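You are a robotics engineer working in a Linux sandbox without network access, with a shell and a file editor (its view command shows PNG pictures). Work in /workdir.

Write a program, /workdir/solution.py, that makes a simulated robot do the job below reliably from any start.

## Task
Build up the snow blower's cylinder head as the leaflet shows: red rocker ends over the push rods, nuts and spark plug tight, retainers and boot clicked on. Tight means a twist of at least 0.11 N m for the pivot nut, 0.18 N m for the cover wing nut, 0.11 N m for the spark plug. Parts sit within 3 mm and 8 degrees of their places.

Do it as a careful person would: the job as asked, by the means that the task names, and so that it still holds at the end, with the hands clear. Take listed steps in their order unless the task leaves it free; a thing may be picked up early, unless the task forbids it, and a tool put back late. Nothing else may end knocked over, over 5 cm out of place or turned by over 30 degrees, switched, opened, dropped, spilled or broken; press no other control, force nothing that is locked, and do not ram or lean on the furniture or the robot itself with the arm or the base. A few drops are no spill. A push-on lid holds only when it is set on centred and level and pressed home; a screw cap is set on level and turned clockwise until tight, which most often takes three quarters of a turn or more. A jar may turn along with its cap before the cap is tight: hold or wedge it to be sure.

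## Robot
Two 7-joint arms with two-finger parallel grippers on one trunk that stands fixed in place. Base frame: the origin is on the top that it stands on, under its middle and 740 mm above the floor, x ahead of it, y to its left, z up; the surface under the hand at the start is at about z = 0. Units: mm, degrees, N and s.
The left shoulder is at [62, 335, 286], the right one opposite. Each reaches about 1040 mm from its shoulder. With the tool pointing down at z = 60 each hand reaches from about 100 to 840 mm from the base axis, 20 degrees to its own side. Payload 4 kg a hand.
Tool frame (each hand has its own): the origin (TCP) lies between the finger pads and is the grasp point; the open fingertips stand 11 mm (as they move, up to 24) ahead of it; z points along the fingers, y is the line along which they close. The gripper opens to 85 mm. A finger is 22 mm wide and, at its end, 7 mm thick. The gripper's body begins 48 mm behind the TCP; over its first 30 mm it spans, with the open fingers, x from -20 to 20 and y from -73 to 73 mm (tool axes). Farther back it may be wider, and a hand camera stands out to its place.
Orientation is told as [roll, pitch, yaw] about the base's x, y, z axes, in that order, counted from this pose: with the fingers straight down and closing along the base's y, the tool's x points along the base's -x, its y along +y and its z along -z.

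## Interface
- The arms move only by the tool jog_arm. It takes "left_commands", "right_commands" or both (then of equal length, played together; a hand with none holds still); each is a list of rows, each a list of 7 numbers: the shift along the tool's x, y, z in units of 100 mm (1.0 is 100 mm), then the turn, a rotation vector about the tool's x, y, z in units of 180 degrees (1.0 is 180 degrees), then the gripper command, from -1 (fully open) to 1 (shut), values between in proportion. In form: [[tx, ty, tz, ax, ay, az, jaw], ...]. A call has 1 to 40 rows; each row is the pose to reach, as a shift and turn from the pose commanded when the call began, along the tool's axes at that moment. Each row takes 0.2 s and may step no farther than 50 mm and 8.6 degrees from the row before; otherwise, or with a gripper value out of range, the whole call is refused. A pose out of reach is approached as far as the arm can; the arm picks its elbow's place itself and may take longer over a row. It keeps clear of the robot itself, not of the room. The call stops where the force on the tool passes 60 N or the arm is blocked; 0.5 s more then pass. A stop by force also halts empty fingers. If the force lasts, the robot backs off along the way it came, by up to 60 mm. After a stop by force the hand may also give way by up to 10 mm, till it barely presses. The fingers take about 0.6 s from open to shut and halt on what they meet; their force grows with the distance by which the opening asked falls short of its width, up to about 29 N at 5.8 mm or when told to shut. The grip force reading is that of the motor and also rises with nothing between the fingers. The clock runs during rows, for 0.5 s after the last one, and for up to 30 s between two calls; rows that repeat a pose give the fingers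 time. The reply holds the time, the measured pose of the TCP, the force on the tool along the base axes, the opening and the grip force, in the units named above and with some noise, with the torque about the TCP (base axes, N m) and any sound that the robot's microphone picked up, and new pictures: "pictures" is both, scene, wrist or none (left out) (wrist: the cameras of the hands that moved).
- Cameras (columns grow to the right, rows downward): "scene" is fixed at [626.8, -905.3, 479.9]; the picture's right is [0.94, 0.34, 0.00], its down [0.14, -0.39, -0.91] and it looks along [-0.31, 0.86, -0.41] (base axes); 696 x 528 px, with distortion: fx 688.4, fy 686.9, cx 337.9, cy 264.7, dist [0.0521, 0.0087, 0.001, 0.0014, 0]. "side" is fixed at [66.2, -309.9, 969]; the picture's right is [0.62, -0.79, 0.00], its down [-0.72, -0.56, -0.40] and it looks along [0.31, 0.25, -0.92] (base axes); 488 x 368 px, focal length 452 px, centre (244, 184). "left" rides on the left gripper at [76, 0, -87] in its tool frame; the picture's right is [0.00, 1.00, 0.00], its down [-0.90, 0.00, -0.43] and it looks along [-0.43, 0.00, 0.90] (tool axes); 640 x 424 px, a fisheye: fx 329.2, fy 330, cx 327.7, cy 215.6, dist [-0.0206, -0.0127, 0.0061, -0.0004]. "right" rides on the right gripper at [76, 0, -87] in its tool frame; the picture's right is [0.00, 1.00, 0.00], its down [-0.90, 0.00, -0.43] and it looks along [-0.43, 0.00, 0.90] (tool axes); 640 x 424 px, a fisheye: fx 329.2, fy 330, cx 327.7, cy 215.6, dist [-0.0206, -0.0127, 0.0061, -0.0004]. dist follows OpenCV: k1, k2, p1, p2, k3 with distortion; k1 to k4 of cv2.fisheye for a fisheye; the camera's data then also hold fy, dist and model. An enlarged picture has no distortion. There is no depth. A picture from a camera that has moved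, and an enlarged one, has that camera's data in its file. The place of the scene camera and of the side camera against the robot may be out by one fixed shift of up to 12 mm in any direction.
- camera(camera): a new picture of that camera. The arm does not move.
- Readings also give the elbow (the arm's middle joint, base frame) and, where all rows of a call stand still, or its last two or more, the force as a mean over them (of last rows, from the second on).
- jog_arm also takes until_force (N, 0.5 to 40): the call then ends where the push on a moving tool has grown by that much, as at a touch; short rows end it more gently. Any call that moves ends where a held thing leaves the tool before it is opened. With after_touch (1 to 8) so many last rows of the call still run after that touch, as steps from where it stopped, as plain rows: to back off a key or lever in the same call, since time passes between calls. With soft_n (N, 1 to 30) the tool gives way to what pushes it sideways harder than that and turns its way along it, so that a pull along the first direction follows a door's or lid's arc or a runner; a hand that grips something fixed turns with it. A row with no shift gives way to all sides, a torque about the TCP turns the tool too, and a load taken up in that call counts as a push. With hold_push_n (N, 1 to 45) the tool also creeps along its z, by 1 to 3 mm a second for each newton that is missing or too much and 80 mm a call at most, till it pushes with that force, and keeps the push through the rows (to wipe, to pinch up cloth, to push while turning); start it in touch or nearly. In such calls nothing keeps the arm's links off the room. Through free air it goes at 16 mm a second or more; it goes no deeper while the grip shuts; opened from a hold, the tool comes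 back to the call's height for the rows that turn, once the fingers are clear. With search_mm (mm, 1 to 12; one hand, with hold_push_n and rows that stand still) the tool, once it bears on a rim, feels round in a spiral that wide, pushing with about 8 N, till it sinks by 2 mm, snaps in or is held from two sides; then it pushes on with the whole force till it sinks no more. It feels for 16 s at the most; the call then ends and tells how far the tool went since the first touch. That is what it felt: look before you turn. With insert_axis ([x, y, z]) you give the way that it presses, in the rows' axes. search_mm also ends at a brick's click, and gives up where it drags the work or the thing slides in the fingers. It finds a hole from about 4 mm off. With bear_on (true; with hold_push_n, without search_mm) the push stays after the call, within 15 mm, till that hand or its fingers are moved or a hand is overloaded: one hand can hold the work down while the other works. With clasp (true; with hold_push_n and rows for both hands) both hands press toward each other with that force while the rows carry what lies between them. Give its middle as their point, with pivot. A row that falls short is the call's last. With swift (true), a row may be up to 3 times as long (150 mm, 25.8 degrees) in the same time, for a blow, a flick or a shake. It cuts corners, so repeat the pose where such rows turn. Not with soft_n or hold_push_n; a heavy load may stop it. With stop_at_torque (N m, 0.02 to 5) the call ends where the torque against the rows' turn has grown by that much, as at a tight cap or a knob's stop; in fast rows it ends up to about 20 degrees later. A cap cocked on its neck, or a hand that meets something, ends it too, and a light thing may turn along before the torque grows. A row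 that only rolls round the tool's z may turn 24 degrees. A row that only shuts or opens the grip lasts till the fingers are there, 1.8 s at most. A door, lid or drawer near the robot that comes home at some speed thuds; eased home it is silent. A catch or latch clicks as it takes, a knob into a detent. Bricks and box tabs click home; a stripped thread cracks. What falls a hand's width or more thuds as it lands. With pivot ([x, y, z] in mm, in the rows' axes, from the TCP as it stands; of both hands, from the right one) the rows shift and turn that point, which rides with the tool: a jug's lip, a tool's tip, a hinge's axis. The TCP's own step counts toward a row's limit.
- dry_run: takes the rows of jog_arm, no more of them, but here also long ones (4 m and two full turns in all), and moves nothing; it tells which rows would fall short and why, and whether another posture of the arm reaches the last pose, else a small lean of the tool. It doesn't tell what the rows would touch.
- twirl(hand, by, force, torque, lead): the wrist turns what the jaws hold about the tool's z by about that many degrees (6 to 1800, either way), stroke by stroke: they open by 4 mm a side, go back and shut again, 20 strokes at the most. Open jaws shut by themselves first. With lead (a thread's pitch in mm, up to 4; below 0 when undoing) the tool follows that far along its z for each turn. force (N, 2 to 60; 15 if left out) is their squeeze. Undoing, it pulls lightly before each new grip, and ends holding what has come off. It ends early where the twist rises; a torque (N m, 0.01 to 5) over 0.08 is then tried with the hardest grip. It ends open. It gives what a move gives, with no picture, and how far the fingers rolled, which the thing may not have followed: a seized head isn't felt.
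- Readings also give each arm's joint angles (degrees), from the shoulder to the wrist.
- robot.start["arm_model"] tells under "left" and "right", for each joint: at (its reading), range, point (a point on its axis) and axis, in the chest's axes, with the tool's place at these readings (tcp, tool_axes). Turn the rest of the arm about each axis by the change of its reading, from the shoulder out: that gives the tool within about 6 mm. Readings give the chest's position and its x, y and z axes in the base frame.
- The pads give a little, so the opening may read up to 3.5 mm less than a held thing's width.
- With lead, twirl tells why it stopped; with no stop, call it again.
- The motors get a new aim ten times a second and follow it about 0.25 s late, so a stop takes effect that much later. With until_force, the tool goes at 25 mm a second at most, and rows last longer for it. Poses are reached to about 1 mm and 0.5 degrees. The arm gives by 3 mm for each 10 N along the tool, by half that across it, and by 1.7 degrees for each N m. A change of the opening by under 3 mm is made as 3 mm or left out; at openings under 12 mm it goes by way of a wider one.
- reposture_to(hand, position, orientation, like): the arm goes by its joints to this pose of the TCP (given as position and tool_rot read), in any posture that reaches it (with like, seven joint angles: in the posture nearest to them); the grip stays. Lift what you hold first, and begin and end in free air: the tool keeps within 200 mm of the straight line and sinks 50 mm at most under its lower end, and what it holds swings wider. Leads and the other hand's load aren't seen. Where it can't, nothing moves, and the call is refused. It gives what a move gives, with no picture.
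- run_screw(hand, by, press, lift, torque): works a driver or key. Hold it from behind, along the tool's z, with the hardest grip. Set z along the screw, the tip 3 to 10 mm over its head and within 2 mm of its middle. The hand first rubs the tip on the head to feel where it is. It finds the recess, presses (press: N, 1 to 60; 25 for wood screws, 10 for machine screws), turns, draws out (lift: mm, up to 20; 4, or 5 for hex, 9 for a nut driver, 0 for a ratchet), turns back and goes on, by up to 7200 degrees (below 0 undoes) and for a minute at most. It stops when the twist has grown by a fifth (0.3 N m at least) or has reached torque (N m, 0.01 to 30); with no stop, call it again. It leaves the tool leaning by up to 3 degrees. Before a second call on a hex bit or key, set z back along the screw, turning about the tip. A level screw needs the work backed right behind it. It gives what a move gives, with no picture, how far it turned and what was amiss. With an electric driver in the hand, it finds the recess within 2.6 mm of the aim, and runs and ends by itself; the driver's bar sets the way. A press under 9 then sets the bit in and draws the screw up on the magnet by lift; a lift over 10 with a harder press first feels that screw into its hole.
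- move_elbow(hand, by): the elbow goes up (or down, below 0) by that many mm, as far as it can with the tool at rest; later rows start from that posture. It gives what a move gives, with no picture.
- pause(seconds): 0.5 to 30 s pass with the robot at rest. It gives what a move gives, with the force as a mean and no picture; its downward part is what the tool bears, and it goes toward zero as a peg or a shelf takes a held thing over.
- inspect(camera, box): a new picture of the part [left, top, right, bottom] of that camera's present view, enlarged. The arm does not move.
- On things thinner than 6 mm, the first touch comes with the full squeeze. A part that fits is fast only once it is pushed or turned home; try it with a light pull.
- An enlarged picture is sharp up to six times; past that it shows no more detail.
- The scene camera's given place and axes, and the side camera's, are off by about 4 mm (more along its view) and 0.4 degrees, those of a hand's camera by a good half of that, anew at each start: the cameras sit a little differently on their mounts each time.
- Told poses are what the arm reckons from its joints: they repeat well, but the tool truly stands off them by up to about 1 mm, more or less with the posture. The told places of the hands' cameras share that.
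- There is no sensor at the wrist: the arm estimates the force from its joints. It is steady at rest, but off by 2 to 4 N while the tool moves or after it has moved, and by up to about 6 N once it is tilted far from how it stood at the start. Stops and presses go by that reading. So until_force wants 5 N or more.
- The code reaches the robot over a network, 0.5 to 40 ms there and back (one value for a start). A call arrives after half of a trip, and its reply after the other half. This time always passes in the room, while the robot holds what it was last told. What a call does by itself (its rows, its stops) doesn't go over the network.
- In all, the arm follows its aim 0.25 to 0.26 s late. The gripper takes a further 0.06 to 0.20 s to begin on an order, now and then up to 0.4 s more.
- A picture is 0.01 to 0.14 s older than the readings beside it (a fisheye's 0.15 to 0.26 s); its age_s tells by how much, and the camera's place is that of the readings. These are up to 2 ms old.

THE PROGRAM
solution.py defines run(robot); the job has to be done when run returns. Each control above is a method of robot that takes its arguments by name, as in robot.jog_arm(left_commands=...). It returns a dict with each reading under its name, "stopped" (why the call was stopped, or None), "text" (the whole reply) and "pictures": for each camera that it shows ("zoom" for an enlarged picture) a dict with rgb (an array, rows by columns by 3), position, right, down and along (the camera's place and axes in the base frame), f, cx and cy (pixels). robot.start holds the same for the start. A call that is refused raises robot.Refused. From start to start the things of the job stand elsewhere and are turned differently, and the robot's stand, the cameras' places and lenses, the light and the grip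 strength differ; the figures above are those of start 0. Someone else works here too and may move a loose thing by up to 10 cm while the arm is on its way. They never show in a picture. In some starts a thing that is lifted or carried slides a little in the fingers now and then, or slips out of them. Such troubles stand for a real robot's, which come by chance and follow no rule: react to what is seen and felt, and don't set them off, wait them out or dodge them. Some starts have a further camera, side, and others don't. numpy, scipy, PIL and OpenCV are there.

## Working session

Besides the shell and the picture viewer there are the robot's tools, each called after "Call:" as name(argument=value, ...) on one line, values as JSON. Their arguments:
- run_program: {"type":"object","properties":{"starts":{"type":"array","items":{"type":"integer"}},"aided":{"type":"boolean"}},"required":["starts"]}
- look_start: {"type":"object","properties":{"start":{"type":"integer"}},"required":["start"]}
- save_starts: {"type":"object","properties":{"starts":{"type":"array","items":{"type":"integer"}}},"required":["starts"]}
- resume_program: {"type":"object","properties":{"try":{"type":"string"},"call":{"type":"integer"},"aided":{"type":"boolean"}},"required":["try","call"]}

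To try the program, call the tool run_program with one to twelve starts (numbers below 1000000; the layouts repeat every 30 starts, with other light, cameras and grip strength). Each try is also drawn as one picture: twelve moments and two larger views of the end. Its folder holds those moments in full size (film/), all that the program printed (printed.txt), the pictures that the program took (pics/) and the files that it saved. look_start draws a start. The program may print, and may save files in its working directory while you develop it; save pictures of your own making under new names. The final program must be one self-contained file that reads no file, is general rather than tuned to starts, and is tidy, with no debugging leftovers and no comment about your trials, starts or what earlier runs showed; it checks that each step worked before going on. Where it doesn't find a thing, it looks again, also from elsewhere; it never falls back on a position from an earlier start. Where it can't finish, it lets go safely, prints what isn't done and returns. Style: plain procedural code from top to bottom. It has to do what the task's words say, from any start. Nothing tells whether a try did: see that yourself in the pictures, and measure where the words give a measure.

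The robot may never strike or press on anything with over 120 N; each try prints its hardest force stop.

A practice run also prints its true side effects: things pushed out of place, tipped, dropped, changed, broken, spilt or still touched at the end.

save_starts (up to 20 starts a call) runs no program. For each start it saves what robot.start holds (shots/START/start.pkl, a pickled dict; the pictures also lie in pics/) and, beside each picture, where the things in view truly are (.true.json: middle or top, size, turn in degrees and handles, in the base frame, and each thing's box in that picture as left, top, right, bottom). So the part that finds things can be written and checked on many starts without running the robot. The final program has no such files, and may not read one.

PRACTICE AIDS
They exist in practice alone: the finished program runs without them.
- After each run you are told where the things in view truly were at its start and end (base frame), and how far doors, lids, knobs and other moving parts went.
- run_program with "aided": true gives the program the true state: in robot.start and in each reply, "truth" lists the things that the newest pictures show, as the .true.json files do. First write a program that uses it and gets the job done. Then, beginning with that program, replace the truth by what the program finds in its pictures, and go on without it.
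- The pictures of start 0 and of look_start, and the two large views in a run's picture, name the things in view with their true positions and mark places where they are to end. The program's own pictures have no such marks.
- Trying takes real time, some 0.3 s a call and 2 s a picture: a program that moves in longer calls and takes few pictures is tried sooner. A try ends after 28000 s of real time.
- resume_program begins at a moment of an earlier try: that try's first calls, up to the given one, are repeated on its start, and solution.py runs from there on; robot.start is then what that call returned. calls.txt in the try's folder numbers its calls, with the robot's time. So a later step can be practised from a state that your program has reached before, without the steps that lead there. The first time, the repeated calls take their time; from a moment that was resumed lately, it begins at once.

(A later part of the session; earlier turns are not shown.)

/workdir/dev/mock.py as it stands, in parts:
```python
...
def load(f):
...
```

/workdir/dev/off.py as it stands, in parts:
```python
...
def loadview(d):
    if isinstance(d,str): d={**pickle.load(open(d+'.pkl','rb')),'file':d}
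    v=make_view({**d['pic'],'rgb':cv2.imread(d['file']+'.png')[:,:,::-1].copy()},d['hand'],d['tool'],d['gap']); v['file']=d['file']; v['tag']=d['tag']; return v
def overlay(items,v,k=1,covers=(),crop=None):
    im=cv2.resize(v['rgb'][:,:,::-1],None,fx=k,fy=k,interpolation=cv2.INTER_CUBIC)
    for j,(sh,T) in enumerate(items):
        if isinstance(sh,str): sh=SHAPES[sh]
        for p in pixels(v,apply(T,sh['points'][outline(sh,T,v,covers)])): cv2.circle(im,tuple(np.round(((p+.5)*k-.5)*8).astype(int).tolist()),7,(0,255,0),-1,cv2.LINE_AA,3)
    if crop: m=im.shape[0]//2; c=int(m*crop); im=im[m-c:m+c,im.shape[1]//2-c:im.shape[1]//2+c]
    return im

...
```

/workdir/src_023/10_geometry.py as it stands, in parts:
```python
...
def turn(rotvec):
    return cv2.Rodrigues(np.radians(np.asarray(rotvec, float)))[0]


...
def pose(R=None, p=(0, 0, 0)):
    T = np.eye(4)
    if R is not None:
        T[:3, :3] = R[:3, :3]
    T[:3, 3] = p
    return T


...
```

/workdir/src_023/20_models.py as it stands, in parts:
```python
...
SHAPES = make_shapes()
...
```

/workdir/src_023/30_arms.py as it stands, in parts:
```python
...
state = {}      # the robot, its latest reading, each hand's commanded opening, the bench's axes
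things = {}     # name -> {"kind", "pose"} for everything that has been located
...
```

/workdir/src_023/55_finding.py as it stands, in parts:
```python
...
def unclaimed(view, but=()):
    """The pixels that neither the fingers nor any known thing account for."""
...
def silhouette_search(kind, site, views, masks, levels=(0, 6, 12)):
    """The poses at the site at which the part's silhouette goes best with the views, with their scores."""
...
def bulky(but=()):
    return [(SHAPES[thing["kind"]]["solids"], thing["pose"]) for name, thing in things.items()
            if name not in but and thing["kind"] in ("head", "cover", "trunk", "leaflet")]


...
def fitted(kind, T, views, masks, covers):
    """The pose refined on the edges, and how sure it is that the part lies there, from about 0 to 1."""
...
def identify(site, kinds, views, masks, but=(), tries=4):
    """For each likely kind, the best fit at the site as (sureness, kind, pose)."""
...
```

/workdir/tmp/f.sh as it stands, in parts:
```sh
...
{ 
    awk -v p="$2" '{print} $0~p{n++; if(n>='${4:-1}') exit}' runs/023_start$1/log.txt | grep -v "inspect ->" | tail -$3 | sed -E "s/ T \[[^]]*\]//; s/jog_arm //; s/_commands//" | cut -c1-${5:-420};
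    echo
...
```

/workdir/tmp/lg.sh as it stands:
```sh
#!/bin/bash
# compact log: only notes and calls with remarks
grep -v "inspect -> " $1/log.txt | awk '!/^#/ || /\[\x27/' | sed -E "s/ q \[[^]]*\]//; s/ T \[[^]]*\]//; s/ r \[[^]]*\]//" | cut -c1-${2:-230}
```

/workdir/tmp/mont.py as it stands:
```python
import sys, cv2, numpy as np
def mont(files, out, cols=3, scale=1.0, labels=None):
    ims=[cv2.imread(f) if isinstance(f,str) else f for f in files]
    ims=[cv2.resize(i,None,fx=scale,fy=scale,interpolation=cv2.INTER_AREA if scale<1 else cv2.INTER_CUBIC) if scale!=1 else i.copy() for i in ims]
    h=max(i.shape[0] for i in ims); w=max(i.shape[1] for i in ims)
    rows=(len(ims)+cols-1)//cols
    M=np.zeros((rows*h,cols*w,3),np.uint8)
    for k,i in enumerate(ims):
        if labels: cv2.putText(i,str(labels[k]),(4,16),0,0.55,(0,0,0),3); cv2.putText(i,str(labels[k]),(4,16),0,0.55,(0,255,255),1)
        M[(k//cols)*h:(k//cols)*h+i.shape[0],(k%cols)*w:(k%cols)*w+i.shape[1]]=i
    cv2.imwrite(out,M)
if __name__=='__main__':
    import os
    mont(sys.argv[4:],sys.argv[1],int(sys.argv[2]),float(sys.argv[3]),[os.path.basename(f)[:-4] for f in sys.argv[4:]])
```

```bash
cd /workdir; grep -nE "TROUBLE|found rod|forget|inspect|^site|STEP" runs/023_start65/log.txt | awk '/TROUBLE/{p=1} p' | head -24 | cut -c1-140; grep -B3 "examine rod 1 0.67 (array(\[292" runs/023_start71/log.txt | grep inspect; grep -B12 "examine rod 1 0.78" runs/023_start65/log.txt | grep inspect
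```

```text
307:TROUBLE the right hand was stopped on its way
309:forget rod 1 [ 374.  -149.7  241. ]
312:#195 inspect -> v059 4 rod
314:#197 inspect -> v060 4 rod
318:site [ 45.73 -90.3 ] 7.0 []
323:#201 inspect -> v061 4 rod
325:#203 inspect -> v062 4 rod
329:site [ 563.84 -252.22] 12.0 []
331:#205 inspect -> v063 4 rod
333:#207 inspect -> v064 4 rod
337:site [ 45.73 -90.3 ] 7.0 []
339:#209 inspect -> v065 4 rod
341:#211 inspect -> v066 4 rod
345:site [ 567.84 -253.22] 14.0 []
350:#216 inspect -> v067 4 rod
352:#218 inspect -> v068 4 rod
356:site [ 44.73 -89.3 ] 8.0 []
361:#223 inspect -> v069 4 rod
363:#225 inspect -> v070 4 rod
366:site [ 103.86 -439.63] 62.0 []
367:site [ 236.86 -418.63] 9.0 []
375:#231 inspect -> v071 4 rod
377:#233 inspect -> v072 4 rod
380:site [ 298.   -630.24] 36.0 []
#218 inspect -> v077 5 rod
#220 inspect -> v078 5 rod
#270 inspect -> v085 4 rod
#271 inspect -> v086 4 rod
#274 inspect -> v087 5 rod
#276 inspect -> v088 5 rod
```

```bash
cd /workdir; python3 tmp/mont.py tmp/m.png 3 0.75 runs/023_start65/v059.png runs/023_start65/v060.png runs/023_start65/o087.jpg runs/023_start71/o077.jpg runs/023_start71/o078.jpg runs/023_start65/o088.jpg; python3 -c "
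import cv2; print(cv2.imread('/workdir/tmp/m.png').shape)"
```

```text
(960, 1440, 3)
```

View /workdir/tmp/m.png

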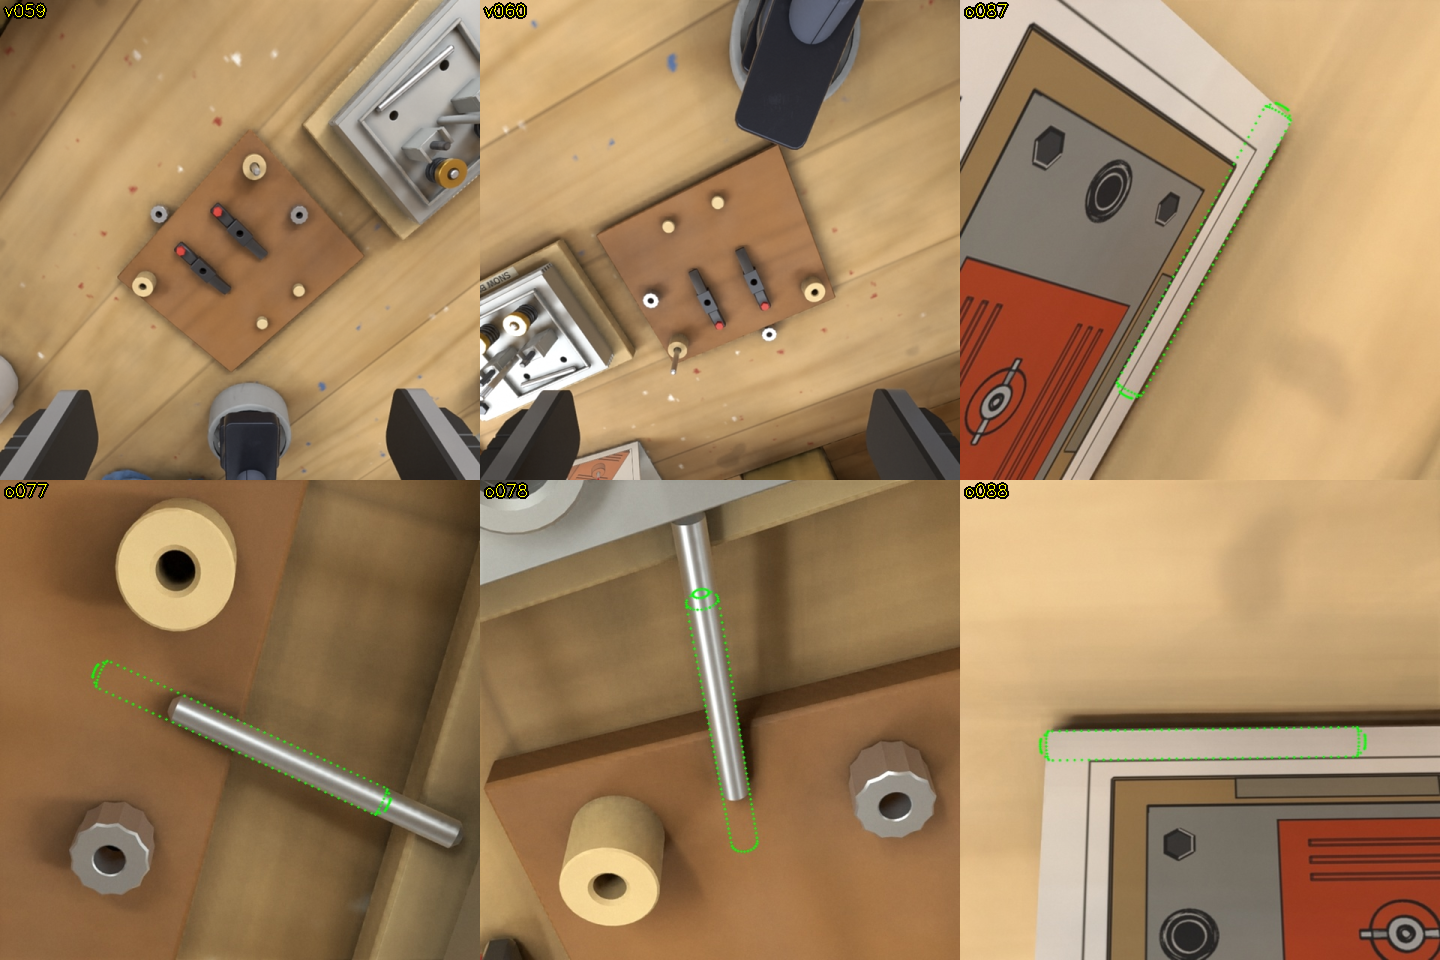

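```bash
cd /workdir; for f in runs/0{1[5-9],2*}_start*/log.txt; do awk -v f=$f '/=====STEP/{s=$2" "$3} /left the tool/{match($0,/p \[[^]]*\]/); p=substr($0,RSTART,RLENGTH); match($0,/stopped in row [0-9]+/); r=substr($0,RSTART+15,RLENGTH-15); match($0,/commands.: [0-9]+/); print f,s,p,"row",r,"of",substr($0,RSTART+11,RLENGTH-11)}' $f; done | sed 's/runs\///; s/\/log.txt//'; echo; tmp/lg.sh runs/023_start81 200 | awk '/STEP 6/{p=1} /STEP 8/{p=0} p' | grep -E "examine|PLAN|on seat|in hand|STEP|standoff"; echo;  tmp/lg.sh runs/023_start72 260 | awk '/STEP 3/{p=1} p' | head -24
```

```text
016_start16  p [456.0, -297.6, 210.0] row 6 of 15
019_start0 1 spring p [139.3, -80.9, 73.1] row 5 of 5
019_start0 3 retainer p [298.1, -155.3, 118.2] row 3 of 3
019_start0 10 plug p [552.1, -212.6, 200.7] row 4 of 30
019_start16 6 rocker p [270.1, -40.5, 238.7] row 8 of 20
019_start16 8 nut p [280.4, -209.8, 134.9] row 6 of 6
019_start16 8 nut p [281.6, -210.8, 134.4] row 2 of 6
019_start16 9 nut p [363.8, -86.5, 155.9] row 8 of 16
019_start16 9 nut p [318.3, -179.4, 134.3] row 4 of 6
019_start17 2 retainer p [237.4, 134.9, 186.5] row 3 of 20
022_start38 2 retainer p [288.1, -68.6, 114.2] row 3 of 3
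022_start59 2 retainer p [169.9, 89.7, 84.9] row 5 of 5
022_start59 2 retainer p [165.2, 93.4, 84.5] row 5 of 5
023_start61 2 retainer p [335.1, -256.8, 121.6] row 3 of 3
023_start65 4 rod p [374.1, -149.9, 241.0] row 9 of 10
023_start68 2 retainer p [288.7, -65.0, 133.8] row 3 of 3
023_start71 4 rod p [333.7, -87.0, 214.8] row 7 of 10
023_start79 6 rocker p [116.8, -30.3, 209.5] row 4 of 14
023_start79 6 rocker p [-1.8, -158.2, 70.4] row 4 of 4
023_start79 7 rocker p [192.0, -190.8, 47.8] row 1 of 4
023_start81 3 retainer p [372.8, -59.4, 112.1] row 3 of 3
023_start88 3 retainer p [300.3, -245.5, 109.9] row 3 of 3

=====STEP 6 rocker t 546.9 real 1178
examine rocker 1 0.85 (array([263.77,  18.38,  19.24]), array([0., 0., 1.]))
PLAN rocker 1 ('right', 1, array([ 0. , -1. ,  0. ,  0. , -1. , -0. ,  0. , 27. ,  0. , -0. , -1. , 20.5]), 3.5, 4.0)
standoff 0.71 [ 0.11 -0.17 -0.24  0.08  0.04 -0.01]
in hand 0.68 [ 0.21 -0.58 -0.26 -0.01  0.65 -0.11]
on seat rocker 1 0.73 [0.58 0.34 0.17] 0.4 0
=====STEP 7 rocker t 583.6 real 1257
examine rocker 2 0.61 (array([211.27, 157.92,   7.94]), array([-0., -0.,  1.]))
PLAN rocker 2 ('right', 1, array([-0. ,  1. ,  0. ,  0. ,  1. ,  0. ,  0. , 27. ,  0. ,  0. , -1. , 20.5]), np.float64(3.9), 4.0)
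standoff 0.52 [ 1.28 -0.36  0.21 -0.47 -0.66 -0.36]
in hand 0.48 [-0.55 -0.46  0.68 -0.05  1.29 -0.21]
on seat rocker 2 0.48 [-0.53  0.35  1.6 ] 0.9 0

=====STEP 3 retainer t 186.4 real 439
straighten right [ 27.  25. -36. 137. -19.  18.  95.]
examine retainer 2 0.74 (array([88.49, -5.76, 14.43]), array([-0.57, -0.61,  0.55]))
PLAN retainer 2 ('right', 2, array([  0.11,  -0.54,  -0.84,  18.14,  -0.07,  -0.84,   0.53, -11.57,  -0.99,   0.  ,  -0.13,  10.9 ]), np.float64(2.7), 4.0)
standoff 0.49 [ 3.22  0.93 -0.1  -0.32  0.12 -0.78]
gap 0.0 22
TROUBLE the retainer was not picked up
examine retainer 2 0 True
forget retainer 2 [91.71 -4.83 14.32]
TROUBLE the retainer is not where it was seen
board 0.58 [ 0.45 -0.66  0.    0.    0.   -0.51]
site [67.71 -8.83] 11.0 [(0.88, 'retainer')]
site [ 43.71 -89.83] 9.0 []
found retainer 2 [67.05 -9.07  7.37] [0.09 0.12 0.99]
straighten right [ 19.  26. -42. 125. -15.  42. 113.]
examine retainer 2 0.79 (array([67.66, -9.33,  4.56]), array([ 0., -0.,  1.]))
PLAN retainer 2 None
PUSH retainer 2 None
TROUBLE there is no way to grasp the retainer
examine retainer 2 0.76 (array([67.58, -9.27,  4.23]), array([0., 0., 1.]))
PLAN retainer 2 None
PUSH retainer 2 None
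TROUBLE there is no way to grasp the retainer
examine retainer 2 0.77 (array([67.51, -9.22,  4.18]), array([-0.,  0.,  1.]))
```

```bash
cd /workdir; grep -H -A12 "^PUSH.*(" runs/023_start{70,79,81,83,86,88}/log.txt | grep -E "PUSH|examine|until_force" | sed -E "s/runs.023_start//; s/ T \[[^]]*\]//; s/jog_arm //; s/_commands//" | cut -c1-260; grep -H -B1 "examine rocker 2 0.61" runs/023_start81/log.txt | head -2;  grep -B8 "examine rocker 2 0.61" runs/023_start81/log.txt | grep inspect; cat dev/off.py; tmp/lg.sh runs/023_start79 200 | awk '/STEP 6/{p=1} /STEP 10/{p=0} p' | grep -vE "^site|^board|in holder|^head|straighten" | cut -c1-170 | head -70
```

```text
runs/023_start81/log.txt-#372 inspect -> v113 7 rocker
runs/023_start81/log.txt:examine rocker 2 0.61 (array([211.27, 157.92,   7.94]), array([-0., -0.,  1.]))
#370 inspect -> v112 7 rocker
#372 inspect -> v113 7 rocker
"""offline: the solution's code with recorded views"""
import sys,glob,pickle,os,time; sys.path.insert(0,'/workdir/tmp')
from mont import mont
for _f in sorted(glob.glob('/workdir/src/*.py')): exec(compile(open(_f).read(),_f,'exec'))
np.set_printoptions(precision=2,suppress=True,linewidth=200)
RUNS=sorted(glob.glob('/workdir/runs/008_*'),key=lambda r:int(r.split('start')[1]))
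def metas(run):
    out=[]
    for f in sorted(glob.glob(run+'/v*.pkl')):
        d=pickle.load(open(f,'rb')); d['file']=f[:-4]; out.append(d)
    return out
def reset(): state['mount']={h:np.zeros(6) for h in HANDS}
reset()
def loadview(d):
    if isinstance(d,str): d={**pickle.load(open(d+'.pkl','rb')),'file':d}
    v=make_view({**d['pic'],'rgb':cv2.imread(d['file']+'.png')[:,:,::-1].copy()},d['hand'],d['tool'],d['gap']); v['file']=d['file']; v['tag']=d['tag']; return v
def overlay(items,v,k=1,covers=(),crop=None):
    im=cv2.resize(v['rgb'][:,:,::-1],None,fx=k,fy=k,interpolation=cv2.INTER_CUBIC)
    for j,(sh,T) in enumerate(items):
        if isinstance(sh,str): sh=SHAPES[sh]
        for p in pixels(v,apply(T,sh['points'][outline(sh,T,v,covers)])): cv2.circle(im,tuple(np.round(((p+.5)*k-.5)*8).astype(int).tolist()),7,(0,255,0),-1,cv2.LINE_AA,3)
    if crop: m=im.shape[0]//2; c=int(m*crop); im=im[m-c:m+c,im.shape[1]//2-c:im.shape[1]//2+c]
    return im

KIND={'valve spring':'spring','spring retainer':'retainer','push rod':'rod','rocker arm':'rocker','pivot nut':'nut','valve cover':'cover','cover wing nut':'wing nut','spark plug':'plug','plug boot':'boot'}
def col(v,P):
    uv=pixels(v,P).round().astype(int); ok=((uv>0)&(uv<np.array(v['rgb'].shape[1::-1])-1)).all(1); return v['smooth'][uv[ok,1],uv[ok,0]]
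def setup(r):
    cal=pickle.load(open('/workdir/dev/cal.pkl','rb')); M=metas(r); th=[d for d in M if d['tag']=='calib'][0]['things']
    things.clear(); things.update({k:dict(t) for k,t in th.items() if 'tilt' not in t}); state['gain']={}
    things['head']['pose']=cal[r,'right'][1]
    g=np.array([(x,y,0) for x in np.linspace(-1,1,30) for y in np.linspace(-1,1,30)])
    for h in HANDS:
        state['mount'][h]=cal[r,h][0]
        c=np.concatenate([col(loadview(d),apply(cal[r,h][1],g*[80,55,0]+[0,0,52])) for d in M if d['hand']==h and d['tag']=='calib']); c=c[c.max(1)<240]
        state['gain'][h]=155/np.median(c,0)
    return M,{k:t for k,t in th.items() if 'tilt' in t}
def log(*a,fit=None): print(*a)
def bare():
    things.clear(); things['trunk']=dict(kind='trunk',pose=np.eye(4)); reset()
    for h in HANDS: things[h+' base']=dict(kind='arm base',pose=pose(None,shoulder(h)*[1,1,0]))
=====STEP 6 rocker t 364.9 real 789
examine rocker 1 0.74 (array([ 91.44, -38.23,  18.72]), array([-0., -0.,  1.]))
PLAN rocker 1 ('right', 1, array([-0. ,  1. ,  0. ,  0. ,  1. ,  0. ,  0. , 27. ,  0. ,  0. , -1. , 20.5]), 3.0, 3.9)
standoff 0.67 [-0.26  0.05 -0.2  -0.02 -0.13 -0.13]
gap 12.0 12
#232 jog_arm right {'right_commands': 14} t 385.2 p [116.8, -30.3, 209.5] F [-0.6, 0.1, -1.8] g 0.0 19.0 ['stopped in row 4 (right hand): the held thing left the tool; th
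TROUBLE the right hand was stopped on its way
forget rocker 1 [116.8 -30.3 209.4]
found rocker 1 [156.68 -43.46  16.18] [ 0.05  0.04 -1.  ]
examine rocker 1 0.78 (array([156.39, -43.7 ,  17.75]), array([ 0.04,  0.04, -1.  ]))
PLAN rocker 1 ('left', 3, array([ -0.87,  -0.  ,   0.5 ,  -7.18,   0.  ,  -1.  ,   0.  ,   0.  ,   0.5 ,  -0.  ,   0.87, -16.64]), 0.9, np.float64(1.3))
standoff 0.67 [-0.43  0.66 -0.29 -0.25  0.02  0.59]
gap 71.5 72
in hand 0.74 [-0.27 -0.11  0.79  0.58  0.87  0.24]
examine rocker 1 0.76 (array([  73.88, -143.67,    6.1 ]), array([-0.93, -0.37, -0.  ]))
PLAN rocker 1 ('left', 3, array([  0.,   0.,   1., -23.,   1.,   0.,  -0.,   0.,  -0.,   1.,   0.,  -1.]), 4.0, 4.0)
standoff 0.62 [-0.08  0.37  0.2  -0.12 -0.07  0.07]
gap 11.2 11
in hand 0.58 [-0.4   0.13  0.05  0.4  -0.27 -0.09]
examine rocker 1 0.81 (array([  72.11, -145.83,    7.95]), array([-1.  ,  0.01,  0.  ]))
PLAN rocker 1 ('left', 2, array([  0.26,  -0.  ,   0.97, -12.84,  -0.  ,  -1.  ,   0.  ,   0.  ,   0.97,  -0.  ,  -0.26,   3.38]), np.float64(2.6), np.float64(1.3))
standoff 0.61 [ 0.04 -0.33 -0.65 -0.23  0.13  0.03]
gap 71.5 72
in hand 0.71 [-0.54 -0.25  0.63  0.35  1.05 -0.15]
examine rocker 1 0.81 (array([   6.85, -133.61,    6.6 ]), array([0., 0., 1.]))
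PLAN rocker 1 ('left', 1, array([-0. ,  1. ,  0. ,  0. ,  1. ,  0. ,  0. , 27. ,  0. ,  0. , -1. , 20.5]), np.float64(2.6), 3.9)
standoff 0.65 [ 0.18  0.74 -0.28  0.03  0.18 -0.03]
gap 12.0 12
#315 jog_arm left {'left_commands': 4} t 523.3 p [-1.8, -158.2, 70.4] F [1.6, -0.7, -1.4] g 0.0 21.6 ['stopped in row 4 (left hand): the held thing left the tool; the com
TROUBLE the rocker was not picked up
forget rocker 1 [  -1.8 -158.2   70.3]
found rocker 1 [   6.5  -134.55    7.73] [0. 0. 1.]
examine rocker 1 0.74 (array([   6.1 , -134.77,    5.08]), array([-0.,  0.,  1.]))
PLAN rocker 1 ('left', 1, array([-0. ,  1. ,  0. ,  0. ,  1. ,  0. ,  0. , 27. ,  0. ,  0. , -1. , 20.5]), np.float64(1.1), 3.9)
standoff 0.65 [ 0.32  1.45  0.26  0.35  0.1  -0.28]
gap 12.0 12
in hand 0.62 [-1.57  0.09 -0.19  0.7  -0.33 -0.56]
line up 3.9 0.7
landed -1.56
on seat rocker 1 0.61 [ 1.04 -0.07 -0.07] 0.1 -1
CHECKPOINT 7 344
=====STEP 7 rocker t 570.1 real 1147
examine rocker 2 0.72 (array([ 194.63, -186.48,   16.18]), array([-0.23, -0.23,  0.94]))
PLAN rocker 2 ('left', 2, array([ 0.  , -1.  ,  0.  ,  0.  , -0.99, -0.  ,  0.13, -2.8 , -0.13, -0.  , -0.99, 20.3 ]), 3.5, np.float64(1.3))
standoff 0.64 [-0.44 -0.33 -0.2  -0.56  0.08 -0.17]
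gap 13.9 13.7
#358 jog_arm left {'left_commands': 4} t 591.7 p [192.0, -190.8, 47.8] F [-0.4, 0.4, -1.1] g 0.0 20.9 ['stopped in row 1 (left hand): the held thing left the tool; the co
TROUBLE the rocker was not picked up
forget rocker 2 [ 192.  -191.1   47.7]
found rocker 2 [ 195.27 -196.43    6.77] [0. 0. 1.]
examine rocker 2 0.7 (array([ 196.65, -196.45,    5.42]), array([-0.,  0.,  1.]))
PLAN rocker 2 ('left', 1, array([ 0. , -1. ,  0. ,  0. , -1. , -0. ,  0. , 27. ,  0. , -0. , -1. , 20.5]), np.float64(1.4), 4.0)
standoff 0.64 [-2.2   0.52  0.36  0.11  0.47 -0.04]
gap 12.0 12
in hand 0.66 [ 0.58 -0.45 -0.79  0.41  0.6  -0.17]
line up 3.5 0.3
landed -0.37
on seat rocker 2 0.64 [ 1.44 -0.25 -0.73] 0.2 0
CHECKPOINT 8 393
=====STEP 8 nut t 646.3 real 1286
examine nut 1 0.87 (array([144.49,  -5.49,  19.5 ]), array([-0., -0.,  1.]))
ring 1.0 0.009
ring 0.87 0.01
PLAN nut 1 ('left', 1, array([-0.97, -0.26,  0.  ,  0.  , -0.26,  0.97,  0.  ,  0.  , -0.  ,  0.  , -1.  , 19.44]), 2.8, 4.0)
standoff 0.63 [-0.36  0.38 -0.09  0.04  0.06 -0.  ]
gap 17.2 16.6
in hand 0.64 [-0.63 -0.06  0.96 -0.01 -0.62  0.07]
line up 5.5 0.7
landed 0.23
on seat nut 1 0.64 [-0.03 -1.39  4.19] 0.6 166
```

```bash
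cd /workdir; cat > tmp/ctx.py <<'E'
import sys; sys.path.insert(0,'/workdir/dev')
from off import *
def ctx(run,*ns):
    r='/workdir/runs/'+run; d=pickle.load(open('%s/v%03d.pkl'%(r,ns[0]),'rb'))
    things.clear(); things.update(d['things']); state.update(mount=d['mount'],gain=d['gain'],bench=d['bench'],held=d['held'],grip=d['grip'],lost={})
    return [loadview('%s/v%03d'%(r,n)) for n in ns]
E
cat > tmp/u.py <<'E'
from ctx import *
V=ctx('023_start81',112,113); name='rocker 2'; T0=things[name]['pose']; print(T0)
masks=[unclaimed(v,[name]) for v in V]
site=(T0[:3,3],SHAPES['rocker']['radius']/2+8)
P=silhouette_search('rocker',site,V,masks)
for s,T in P[:12]: print(round(s,2),T[:3,3],T[:3,2],T[:3,1])
s,k,T=identify(site,['rocker'],V,masks,[name])[0]; print(s,T)
s2,T2=fitted('rocker',T@pose(turn(Y*180)),V,masks,bulky()); print(s2,T2)
mont([overlay([('rocker',t)],v) for t in (T,T2) for v in V],'/workdir/tmp/m.png',4,0.75)
E
cd tmp; python3 u.py
```

```text
[[  0.56   0.83   0.03 212.13]
 [  0.83  -0.56  -0.06 157.85]
 [ -0.03   0.06  -1.     2.13]
 [  0.     0.     0.     1.  ]]
0.44 [210.28 156.01  15.69] [-0.59 -0.81  0.  ] [-0.78  0.57 -0.28]
0.42 [212.33 160.11  15.69] [0.56 0.83 0.  ] [-0.8   0.54 -0.28]
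0.41 [210.28 156.01  14.73] [-0.59 -0.81  0.  ] [ 0.78 -0.57  0.28]
0.41 [210.28 158.06   6.  ] [-0. -0. -1.] [-0.87  0.5   0.  ]
0.41 [210.28 158.06   6.  ] [ 0.  0. -1.] [ 0.87 -0.5   0.  ]
0.4 [212.33 156.01   6.85] [-0.5  -0.87  0.  ] [ 0.87 -0.5   0.  ]
0.4 [212.33 156.01  15.32] [-0.24  0.14 -0.96] [ 0.83 -0.48 -0.28]
0.39 [214.38 156.01  15.76] [ 0.24 -0.14  0.96] [ 0.83 -0.48 -0.28]
0.39 [206.18 162.16  15.69] [0.59 0.81 0.  ] [ 0.78 -0.57 -0.28]
0.39 [210.28 156.01  15.69] [-0.56 -0.83  0.  ] [ 0.8  -0.54 -0.28]
0.39 [212.33 156.01  15.32] [ 0.21 -0.18 -0.96] [-0.74  0.62 -0.28]
0.38 [212.33 158.06   8.41] [ 0.21 -0.18 -0.96] [ 0.74 -0.62  0.28]
0.6082077014590758 [[ -0.56   0.83  -0.   211.27]
 [ -0.83  -0.56  -0.   157.92]
 [ -0.     0.     1.     7.94]
 [  0.     0.     0.     1.  ]]
0.6989263177896006 [[  0.56   0.83   0.04 211.4 ]
 [  0.83  -0.56  -0.01 157.63]
 [  0.01   0.04  -1.     6.49]
 [  0.     0.     0.     1.  ]]
```

View /workdir/tmp/m.png

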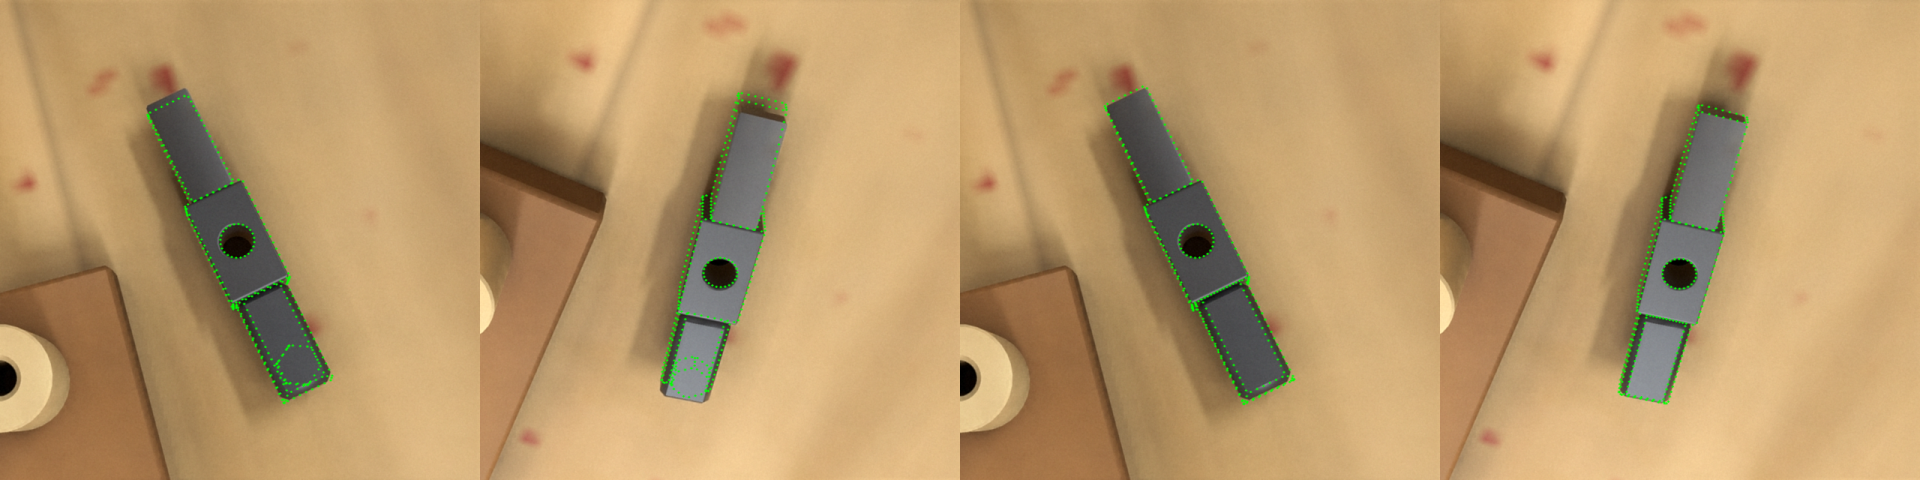

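```bash
cd /workdir; for k in 81 88; do tmp/lg.sh runs/023_start$k 200 | awk '/STEP 2/{p=1} /STEP 4/{p=0} p' | grep -E "examine|PLAN|on seat|STEP|press|TROUBLE|landed|heard" | sed -E "s/array\(//g; s/np.float64//g" | cut -c1-130; echo; done; tmp/lg.sh runs/023_start79 200 | awk '/STEP 8/{p=1} /STEP 10/{p=0} p' | grep -E "on seat|STEP|stroke|TROUBLE" | awk '/^stroke/{printf "%s/%s ",$3,$6; next} {print "\n"$0}' | grep . | cut -c1-250 | head -60
```

```text
=====STEP 2 retainer t 162.5 real 350
examine retainer 1 0.81 ([ 202.65, -104.63,   16.3 ]), [0., 0., 1.]))
PLAN retainer 1 ('right', 1, [-0.26,  0.97,  0.  ,  0.  ,  0.97,  0.26,  0.  ,  0.  ,  0.  ,  0.  , -1.  , 21.26]), 1.6, 3.4)
landed 1.36
on seat retainer 1 0.65 [-0.4   0.29  3.05] 0.3 12
press 6 [-2.9 -1.6 16.1] False
#115 jog_arm right {'right_commands': 9} t 206.0 p [349.1, -99.7, 106.3] F [-7.2, -2.0, 35.6] g 9.6 0.1 ['heard: snap']
press 8.5 [-7.2 -2.  35.6] True
on seat retainer 1 0.64 [-0.09  0.36  1.87] 0.2 10
=====STEP 3 retainer t 208.3 real 458
examine retainer 2 0.8 ([165.17,  69.33,  15.99]), [ 0., -0.,  1.]))
PLAN retainer 2 ('right', 1, [-0.5 , -0.87,  0.  ,  0.  , -0.87,  0.5 ,  0.  ,  0.  , -0.  ,  0.  , -1.  , 21.26]), 1.3, 4.0)
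landed 1.06
on seat retainer 2 0.65 [-1.04  0.16  3.32] 0.3 -146
press 6 [-3.8 -3.7 16. ] False
press 8.5 [-7.3 -8.4 35.4] False
press 11 [-11.5 -12.2  59.1] False
on seat retainer 2 0.66 [0.37 0.39 3.35] 0.2 -149
TROUBLE the retainer did not click on
examine retainer 2 0.84 ([372.73, -61.02,  80.8 ]), [-0.01, -0.01, -1.  ]))
PLAN retainer 2 ('right', 3, [ -0.43,  -0.87,  -0.25,   5.31,   0.75,  -0.5 ,   0.43,  -9.2 ,  -0.5 ,   0.  ,   0.87, -18.41]), 1.
examine retainer 2 0.72 ([ 319.81, -284.02,   11.73]), [ 0.76, -0.66, -0.  ]))
PLAN retainer 2 ('right', 2, [ 0.13,  0.12, -0.98, 20.93,  0.02, -0.99, -0.12,  2.48, -0.99,  0.  , -0.13,  2.77]), (1.8), (1.3))
examine retainer 2 0.82 ([ 313.29, -287.51,    5.31]), [0., 0., 1.]))
PLAN retainer 2 ('right', 1, [-1.  ,  0.  ,  0.  ,  0.  ,  0.  ,  1.  ,  0.  ,  0.  ,  0.  ,  0.  , -1.  , 21.26]), (2.3), 4.0)
landed -0.66
on seat retainer 2 0.67 [-1.97  0.38  1.6 ] 0.2 -89
press 6 [-3.  -3.8 16.4] False
press 8.5 [-5.1 -1.4 29.4] False
press 11 [-6.5 -2.1 49.9] False
on seat retainer 2 0.69 [0.02 0.73 1.19] 0.4 -90
TROUBLE the retainer did not click on
examine retainer 2 0.91 ([373.47, -60.82,  79.66]), [ 0.,  0., -1.]))
PLAN retainer 2 ('right', 3, [ -0.75,   0.5 ,  -0.43,   8.34,  -0.43,  -0.87,  -0.25,   4.81,  -0.5 ,   0.  ,   0.87, -16.68]), 0.
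examine retainer 2 0.77 ([ 318.82, -285.67,   11.76]), [ 0.64, -0.76,  0.  ]))
PLAN retainer 2 ('right', 2, [ 0.13,  0.26, -0.96, 20.36,  0.03, -0.97, -0.26,  5.45, -0.99,  0.  , -0.13,  2.77]), (1.8), (1.3))
examine retainer 2 0.82 ([ 312.86, -291.15,    4.95]), [ 0., -0.,  1.]))
PLAN retainer 2 ('right', 1, [-0.87,  0.5 ,  0.  ,  0.  ,  0.5 ,  0.87,  0.  ,  0.  ,  0.  ,  0.  , -1.  , 21.26]), (1.9), 4.0)
landed 1.22
on seat retainer 2 0.64 [-0.6   0.22  3.72] 0.2 -58
#292 jog_arm right {'right_commands': 11} t 478.7 p [373.4, -59.2, 105.8] F [-2.9, -1.4, 14.8] g 10.0 0.4 ['heard: snap']
press 6 [-2.9 -1.4 14.8] True
on seat retainer 2 0.65 [0.05 0.49 1.96] 0.2 -56

=====STEP 2 retainer t 162.2 real 360
examine retainer 1 0.58 ([223.22, -31.42,  16.38]), [ 0., -0.,  1.]))
PLAN retainer 1 ('left', 1, [ 0.26, -0.97,  0.  ,  0.  , -0.97, -0.26,  0.  ,  0.  ,  0.  ,  0.  , -1.  , 21.26]), 1.7, 2.9)
landed 0.89
on seat retainer 1 0.66 [ 0.82 -0.78  1.9 ] 0.1 13
press 6 [-0.8  0.9  8.4] False
#113 jog_arm left {'left_commands': 9} t 207.4 p [336.6, -278.4, 107.0] F [-1.6, 3.7, 19.8] g 9.2 0.7 ['heard: snap']
press 8.5 [-1.6  3.7 19.8] True
on seat retainer 1 0.7 [ 0.1  -0.53  1.77] 0.3 16
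=====STEP 3 retainer t 209.7 real 472
examine retainer 2 0.64 ([ 275.47, -140.23,   10.51]), [ 0.45, -0.45,  0.77]))
PLAN retainer 2 ('left', 2, [-0.79, -0.  , -0.61,  5.38, -0.  ,  1.  , -0.  ,  0.01,  0.61,  0.  , -0.79, 20.15]), 4.0, 1.1)
examine retainer 2 0.81 ([ 243.71, -117.65,   16.61]), [-0.,  0.,  1.]))
PLAN retainer 2 ('left', 1, [ 0.26, -0.97,  0.  ,  0.  , -0.97, -0.26,  0.  ,  0.  ,  0.  ,  0.  , -1.  , 21.26]), 1.9, 4.0)
landed 0.91
on seat retainer 2 0.73 [ 0.79 -0.3   2.75] 0.4 -16
press 6 [-3.1  4.3 11.1] False
press 8.5 [-2.8  6.7 23.8] False
press 11 [-5.8 12.4 42.5] False
on seat retainer 2 0.76 [-0.08 -0.7   2.52] 0.1 -16
TROUBLE the retainer did not click on
examine retainer 2 0.75 ([ 300.92, -247.78,   80.6 ]), [ 0.  , -0.01, -1.  ]))
PLAN retainer 2 ('left', 3, [ -0.61,  -0.71,   0.35, -11.71,   0.61,  -0.71,  -0.35,  11.71,   0.5 ,   0.  ,   0.87, -12.68]), 1.7
examine retainer 2 0.72 ([ 402.14, -472.67,   11.39]), [-0.28, -0.96,  0.  ]))
PLAN retainer 2 ('right', 2, [ 0.13,  0.  , -0.99, 21.07,  0.  , -1.  , -0.  ,  0.  , -0.99,  0.  , -0.13,  2.77]), 4.0, (1.3))
examine retainer 2 0.87 ([ 402.7 , -472.48,    4.87]), [ 0., -0.,  1.]))
PLAN retainer 2 ('right', 1, [-0.  ,  1.  ,  0.  ,  0.  ,  1.  ,  0.  ,  0.  ,  0.  ,  0.  ,  0.  , -1.  , 21.26]), (1.9), 4.0)
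landed -0.03
on seat retainer 2 0.65 [0.56 0.6  1.39] 0.1 -2
press 6 [-1.8 -2.6 19.2] False
press 8.5 [-4.9 -4.1 39.7] False
press 11 [-2.  -1.7  3.3] False
on seat retainer 2 0.66 [0.22 0.57 1.71] 0.0 -4
TROUBLE the retainer did not click on
examine retainer 2 0.84 ([ 301.13, -247.3 ,   79.  ]), [-0.01,  0.01, -1.  ]))
PLAN retainer 2 ('right', 3, [ -0.61,   0.71,  -0.35,   8.05,  -0.61,  -0.71,  -0.35,   8.05,  -0.5 ,   0.  ,   0.87, -19.71]), 1.
examine retainer 2 0.8 ([ 327.98, -460.44,   11.5 ]), [ 0.82, -0.57,  0.  ]))
PLAN retainer 2 ('right', 2, [ 0.13, -0.06, -0.99, 21.03, -0.01, -1.  ,  0.06, -1.29, -0.99,  0.  , -0.13,  2.77]), 4.0, (1.3))
examine retainer 2 0.84 ([ 331.5 , -458.15,    4.55]), [ 0., -0.,  1.]))
PLAN retainer 2 ('right', 1, [-0.87,  0.5 ,  0.  ,  0.  ,  0.5 ,  0.87,  0.  ,  0.  ,  0.  ,  0.  , -1.  , 21.26]), (1.5), 4.0)
landed 0.97
on seat retainer 2 0.67 [ 0.49 -0.    2.78] 0.4 -60
#317 jog_arm right {'right_commands': 10} t 515.5 p [300.7, -246.1, 106.8] F [-5.6, 0.4, 17.0] g 9.2 0.5 ['heard: snap']
press 6 [-5.6  0.4 17. ] True
on seat retainer 2 0.64 [0.02 0.45 1.8 ] 0.2 -58

=====STEP 8 nut t 646.3 real 1286
on seat nut 1 0.64 [-0.03 -1.39  4.19] 0.6 166
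84/-0.02 84/-0.02 84/0.03 84/0.04 84/-0.02 84/-0.12 84/0.02 84/-0.08 84/0.0 
on seat nut 1 0.61 [-0.14  0.05  3.9 ] 0.3 132
84/0.02 84/0.0 84/-0.07 84/0.03 84/0.03 84/-0.09 84/-0.02 84/-0.1 84/-0.03 
on seat nut 1 0.62 [-0.11  0.03  1.3 ] 0.4 94
84/-0.01 84/-0.04 84/-0.01 84/0.0 84/-0.01 84/-0.11 
on seat nut 1 0.62 [-0.05  0.13 -0.15] 0.4 -49
84/0.12 84/-0.02 
on seat nut 1 0.59 [-0.09 -0.1  -0.01] 0.3 142
11/0.1 11/0.06 11/0.06 11/0.12 11/0.11 11/0.06 11/0.08 11/0.09 11/0.11 11/0.07 11/-0.02 11/0.05 11/0.06 11/0.05 11/-0.01 11/0.04 11/0.1 11/0.08 11/0.05 11/0.07 11/0.06 11/0.03 11/0.11 11/0.03 11/0.04 11/0.09 11/0.05 11/0.11 11/0.04 11/-0.03 11/0.13 1
TROUBLE the nut does not get tight
on seat nut 1 0.65 [-0.06 -0.14  0.22] 0.5 155
84/0.09 84/0.02 
on seat nut 1 0.61 [-0.07  0.   -0.35] 0.2 -10
11/0.16 11/0.09 11/0.04 11/0.07 
=====STEP 9 nut t 1061.7 real 2040
on seat nut 2 0.65 [-0.02 -0.58  3.68] 0.3 5
84/-0.04 84/0.01 84/0.06 84/0.06 84/0.04 84/0.02 84/0.11 84/0.03 84/0.01 
on seat nut 2 0.56 [-0.04  0.09  3.61] 0.3 -33
84/0.02 84/0.0 84/-0.03 84/-0.01 84/-0.03 84/0.01 84/0.01 84/0.01 84/0.04 
on seat nut 2 0.62 [-0.21 -0.05  1.63] 0.2 -68
84/0.1 84/-0.07 84/-0.03 84/0.05 84/-0.05 84/0.03 84/-0.02 
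on seat nut 2 0.61 [-0.29 -0.04  0.06] 0.2 67
84/0.08 84/0.0 
on seat nut 2 0.58 [-0.19  0.02 -0.33] 0.5 -93
11/0.11 11/0.02 11/0.04 11/-0.06 11/0.01 11/0.12 11/0.06 11/0.08 11/0.11 11/0.03 11/0.06 11/0.06 11/0.05 11/0.2 
```

```bash
cd /workdir; for f in runs/02[23]_start*/log.txt; do awk -v f=$(dirname $f | sed 's/runs.//;s/start//') '/^landed/{l=$2} /^on seat retainer/{gsub(/[][]/," "); if(n){print f,"land",l,"before",b,s,"after",$8; n=0;s=""} else b=$6" "$7" "$8} /^#/{match($0,/p \[[^]]*\]/); split(substr($0,RSTART+3,RLENGTH-4),p,","); h=$3} /STEP/{r=($3=="retainer")} /^press/&&r{gsub(/[][]/," "); n++; s=s" | "substr(h,1,1)p[3]" F"$3","$4","$5" "substr($6,1,1)}' $f; done
```

```text
022_32 land 0.97 before 0.49 0.78 3.08  | r 107.6 F-1.4,-1.4,14.8  | r 106.8 F-5.3,-1.6,36.6 ' after 1.94
022_32 land 0.8 before -0.92 0.27 3.07  | r 107.6 F-1.4,-3.3,13.4  | r 106.5 F-0.9,-2.2,28.6 ' after 1.79
022_33 land 1.06 before -2. -0.64 3.86  | r 106.7 F-1.6,-1.7,14.6 ' after 2.21
022_33 land 0.8 before -1.1 -0.26 2.69  | r 107.6 F-2.9,-0.3,14.2  | r 106.7 F-2.8,-0.8,28.8 ' after 1.75
022_37 land 1.1 before -0.03 -0.02 2.92  | r 106.7 F-2.1,-4.,18.9 ' after 2.02
022_37 land 0.87 before -1.42 -0.21 2.91  | r 106.7 F-3.5,-2.7,16.6 ' after 1.7
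022_38 land -0.64 before -0.49 0.56 1.16  | r 105.9 F-2.8,-2.2,15.3  | r 105.9 F-3.3,-3.9,31.3  | r 105.9 F-6.1,-9.7,57.6  after 1.57
022_38 land -0.64 before 0.04 0.44 1.87  | r 105.7 F-1.6,-0.7,12.6  | r 105.6 F-2.7,-3.2,31.2  | r 105.5 F-6.5,-6.2,54.8  after 1.7
022_38 land -0.64 before -0.04 0.13 1.89  | r 105.7 F-1.1,-1.6,12.6  | r 105.7 F-3.9,-3.3,31.4  | r 105.7 F-7.2,-6.2,55.  after 1.63
022_38 land -0.64 before -0.2 0.09 1.99  | r 105.7 F-1.9,-0.4,13.5  | r 105.7 F-3.2,-3.7,32.2  | r 105.6 F-6.6,-6.,55.7  after 1.58
022_38 land -0.64 before -0.16 0.22 1.7  | r 105.6 F-1.6,-0.8,13.1  | r 105.5 F-4.5,-3.1,31.9  | r 105.5 F-6.6,-5.2,55.3  after 1.44
022_38 land -0.64 before 0.11 0.31 2.09  | r 105.9 F-0.1,1.1,12.5  | r 105.7 F-1.7,-2.9,28.6  | r 105.6 F-3.8,-4.1,54.2  after 1.66
022_38 land -0.64 before 0.02 0.01 1.84  | r 105.9 F-2.1,-1.7,12.1  | r 105.9 F-4.8,-4.2,31.3  | r 105.7 F-8.1,-6.5,54.7  after 1.29
022_38 land -0.64 before -0.15 0.31 1.9  | r 105.7 F-0.5,-2.1,13.2  | r 105.7 F-3.1,-3.6,32.  | r 105.6 F-4.9,-6.,55.  after 1.57
022_39 land 0.71 before 0.47 0.59 2.4  | r 106.8 F-2.2,-2.3,17.7 ' after 2.02
022_39 land 1.18 before 0.32 1.08 1.76  | r 106.6 F-1.6,-2.3,17.7 ' after 1.93
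022_44 land 0.87 before -0.11 0.36 2.67  | r 106.8 F-2.2,-2.6,18.3 ' after 1.94
022_44 land 1.03 before -0.81 1.1 1.98  | r 106.8 F-1.5,-3.,20.4 ' after 1.41
022_47 land 0.77 before 0.31 0.66 2.87  | r 106.4 F-0.4,-2.2,15.1 ' after 1.76
022_47 land 0.64 before 0.1 -0.55 2.43  | l 107.6 F-2.,2.2,17.4  | l 106.8 F-2.4,8.1,38. ' after 1.54
022_49 land 0.62 before 1.49 -0.3 1.78  | l 108.1 F-1.,2.9,12.4  | l 107.0 F-2.4,4.3,21.3 ' after 1.47
022_49 land 0.29 before 0.36 -0.34 1.91  | l 108.0 F-1.8,4.7,11.9  | l 106.9 F-2.,5.2,24.4 ' after 1.28
022_54 land 1.17 before 0.34 1.05 2.91  | l 107.5 F-3.6,2.8,17.3  | l 106.7 F-4.3,8.3,32.6 ' after 1.97
022_54 land 1.13 before 0.17 -0.1 3.04  | r 107.2 F-4.4,-1.8,18.2 ' after 1.88
022_55 land 0.83 before -0.81 -0.06 2.62  | r 106.5 F-2.1,-3.4,14.7 ' after 1.89
022_55 land 0.84 before 0.03 0.77 2.41  | l 107.6 F-3.1,3.6,12.7  | l 106.7 F-5.1,6.1,27.2 ' after 1.86
022_59 land 0.67 before 0.13 0.76 2.64  | r 106.7 F-3.2,-0.1,16.7 ' after 1.86
022_59 land 1.11 before -0.12 0.28 3.24  | r 106.5 F-2.2,-1.1,19.3 ' after 1.64
023_61 land 1.2 before 0.97 -0.23 2.53  | l 107.9 F-0.8,4.3,11.2 F | l 106.7 F-1.8,7.2,22.2 T after 1.3
023_61 land 0.89 before 0.44 -0.18 3.27  | l 107.8 F-0.7,5.1,11.7 F | l 106.8 F-1.1,6.3,24.1 T after 1.35
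023_65 land 0.52 before -0.1 0.35 3.35  | r 106.7 F-0.9,-1.7,19.4 T after 1.56
023_65 land 0.94 before -0.26 0.8 2.31  | r 106.5 F-2.7,-1.6,17.3 T after 1.86
023_67 land 1.01 before -0.25 0.28 3.81  | r 106.6 F0.5,-3.,20.1 T after 2.16
023_67 land 9.41 before -1.34 0.04 2.98  | r 106.6 F-2.9,-2.4,19. T after 2.07
023_68 land -0.83 before 0. 0.34 2.  | r 106.2 F-3.1,-3.9,15.7 F | r 106.1 F-8.6,-5.2,37.8 F | r 106.7 F-1.2,-5.,5.6 F after 1.68
023_70 land 8.9 before -0.61 -1.25 2.88  | r 107.8 F-3.2,-2.6,19.8 F | r 106.6 F-6.9,-4.3,40. T after 1.59
023_70 land 0.81 before 0.84 -0. 3.17  | r 106.8 F-1.3,-1.1,18. T after 1.47
023_71 land 0.62 before 0.15 0.05 3.44  | r 107.2 F-1.1,-1.7,12.5 F | r 106.2 F-3.2,-2.6,28.6 T after 1.85
023_71 land 0.78 before -0.09 -0.67 3.09  | r 107.2 F-1.5,-2.5,14.7 F | r 106.4 F-5.1,-3.5,29.1 T after 1.6
023_72 land 1.47 before 0.15 -1.2 2.82  | r 107.2 F-1.,0.3,14. F | r 106.3 F-5.,-1.,34.1 T after 1.79
023_79 land 0.73 before 1.13 -0.48 1.78  | l 107.4 F-0.4,-1.1,9.3 F | l 106.5 F-1.9,1.3,20.6 T after 1.46
023_79 land 0.61 before 0.45 0.83 2.52  | r 106.8 F-2.,-0.7,17.4 T after 1.78
023_81 land 1.36 before -0.4 0.29 3.05  | r 107.1 F-2.9,-1.6,16.1 F | r 106.3 F-7.2,-2.,35.6 T after 1.87
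023_81 land 1.06 before -1.04 0.16 3.32  | r 107.0 F-3.8,-3.7,16. F | r 106.9 F-7.3,-8.4,35.4 F | r 106.8 F-11.5,-12.2,59.1 F after 3.35
023_81 land -0.66 before -1.97 0.38 1.6  | r 105.5 F-3.,-3.8,16.4 F | r 105.5 F-5.1,-1.4,29.4 F | r 105.4 F-6.5,-2.1,49.9 F after 1.19
023_81 land 1.22 before -0.6 0.22 3.72  | r 105.8 F-2.9,-1.4,14.8 T after 1.96
023_83 land 1.22 before 1.32 -0.31 2.19  | l 107.4 F-0.4,2.6,7.8 F | l 106.7 F-1.7,7.8,22. T after 1.88
023_83 land 1.49 before 0.73 -0.68 3.41  | l 107.4 F-2.3,4.4,11. F | l 106.5 F-3.7,6.8,23.7 T after 1.83
023_86 land -0.41 before -0.3 -0.73 0.82  | l 106.5 F-1.2,1.,8.7 F | l 106.5 F-2.9,3.5,20.1 F | l 106.4 F-6.2,8.3,35.7 F after 1.39
023_86 land 1.38 before 0.58 -0.64 2.2  | r 106.9 F-2.3,-2.9,19.1 T after 1.82
023_86 land 1.22 before -0.23 -0.4 2.31  | l 107.9 F0.2,0.4,10.8 F | l 106.9 F-0.8,3.8,22.6 T after 1.97
023_88 land 0.89 before 0.82 -0.78 1.9  | l 108.0 F-0.8,0.9,8.4 F | l 107.0 F-1.6,3.7,19.8 T after 1.77
023_88 land 0.91 before 0.79 -0.3 2.75  | l 108.1 F-3.1,4.3,11.1 F | l 108.0 F-2.8,6.7,23.8 F | l 107.9 F-5.8,12.4,42.5 F after 2.52
023_88 land -0.03 before 0.56 0.6 1.39  | r 105.9 F-1.8,-2.6,19.2 F | r 105.8 F-4.9,-4.1,39.7 F | r 106.0 F-2.,-1.7,3.3 F after 1.71
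023_88 land 0.97 before 0.49 -0. 2.78  | r 106.8 F-5.6,0.4,17. T after 1.8
```

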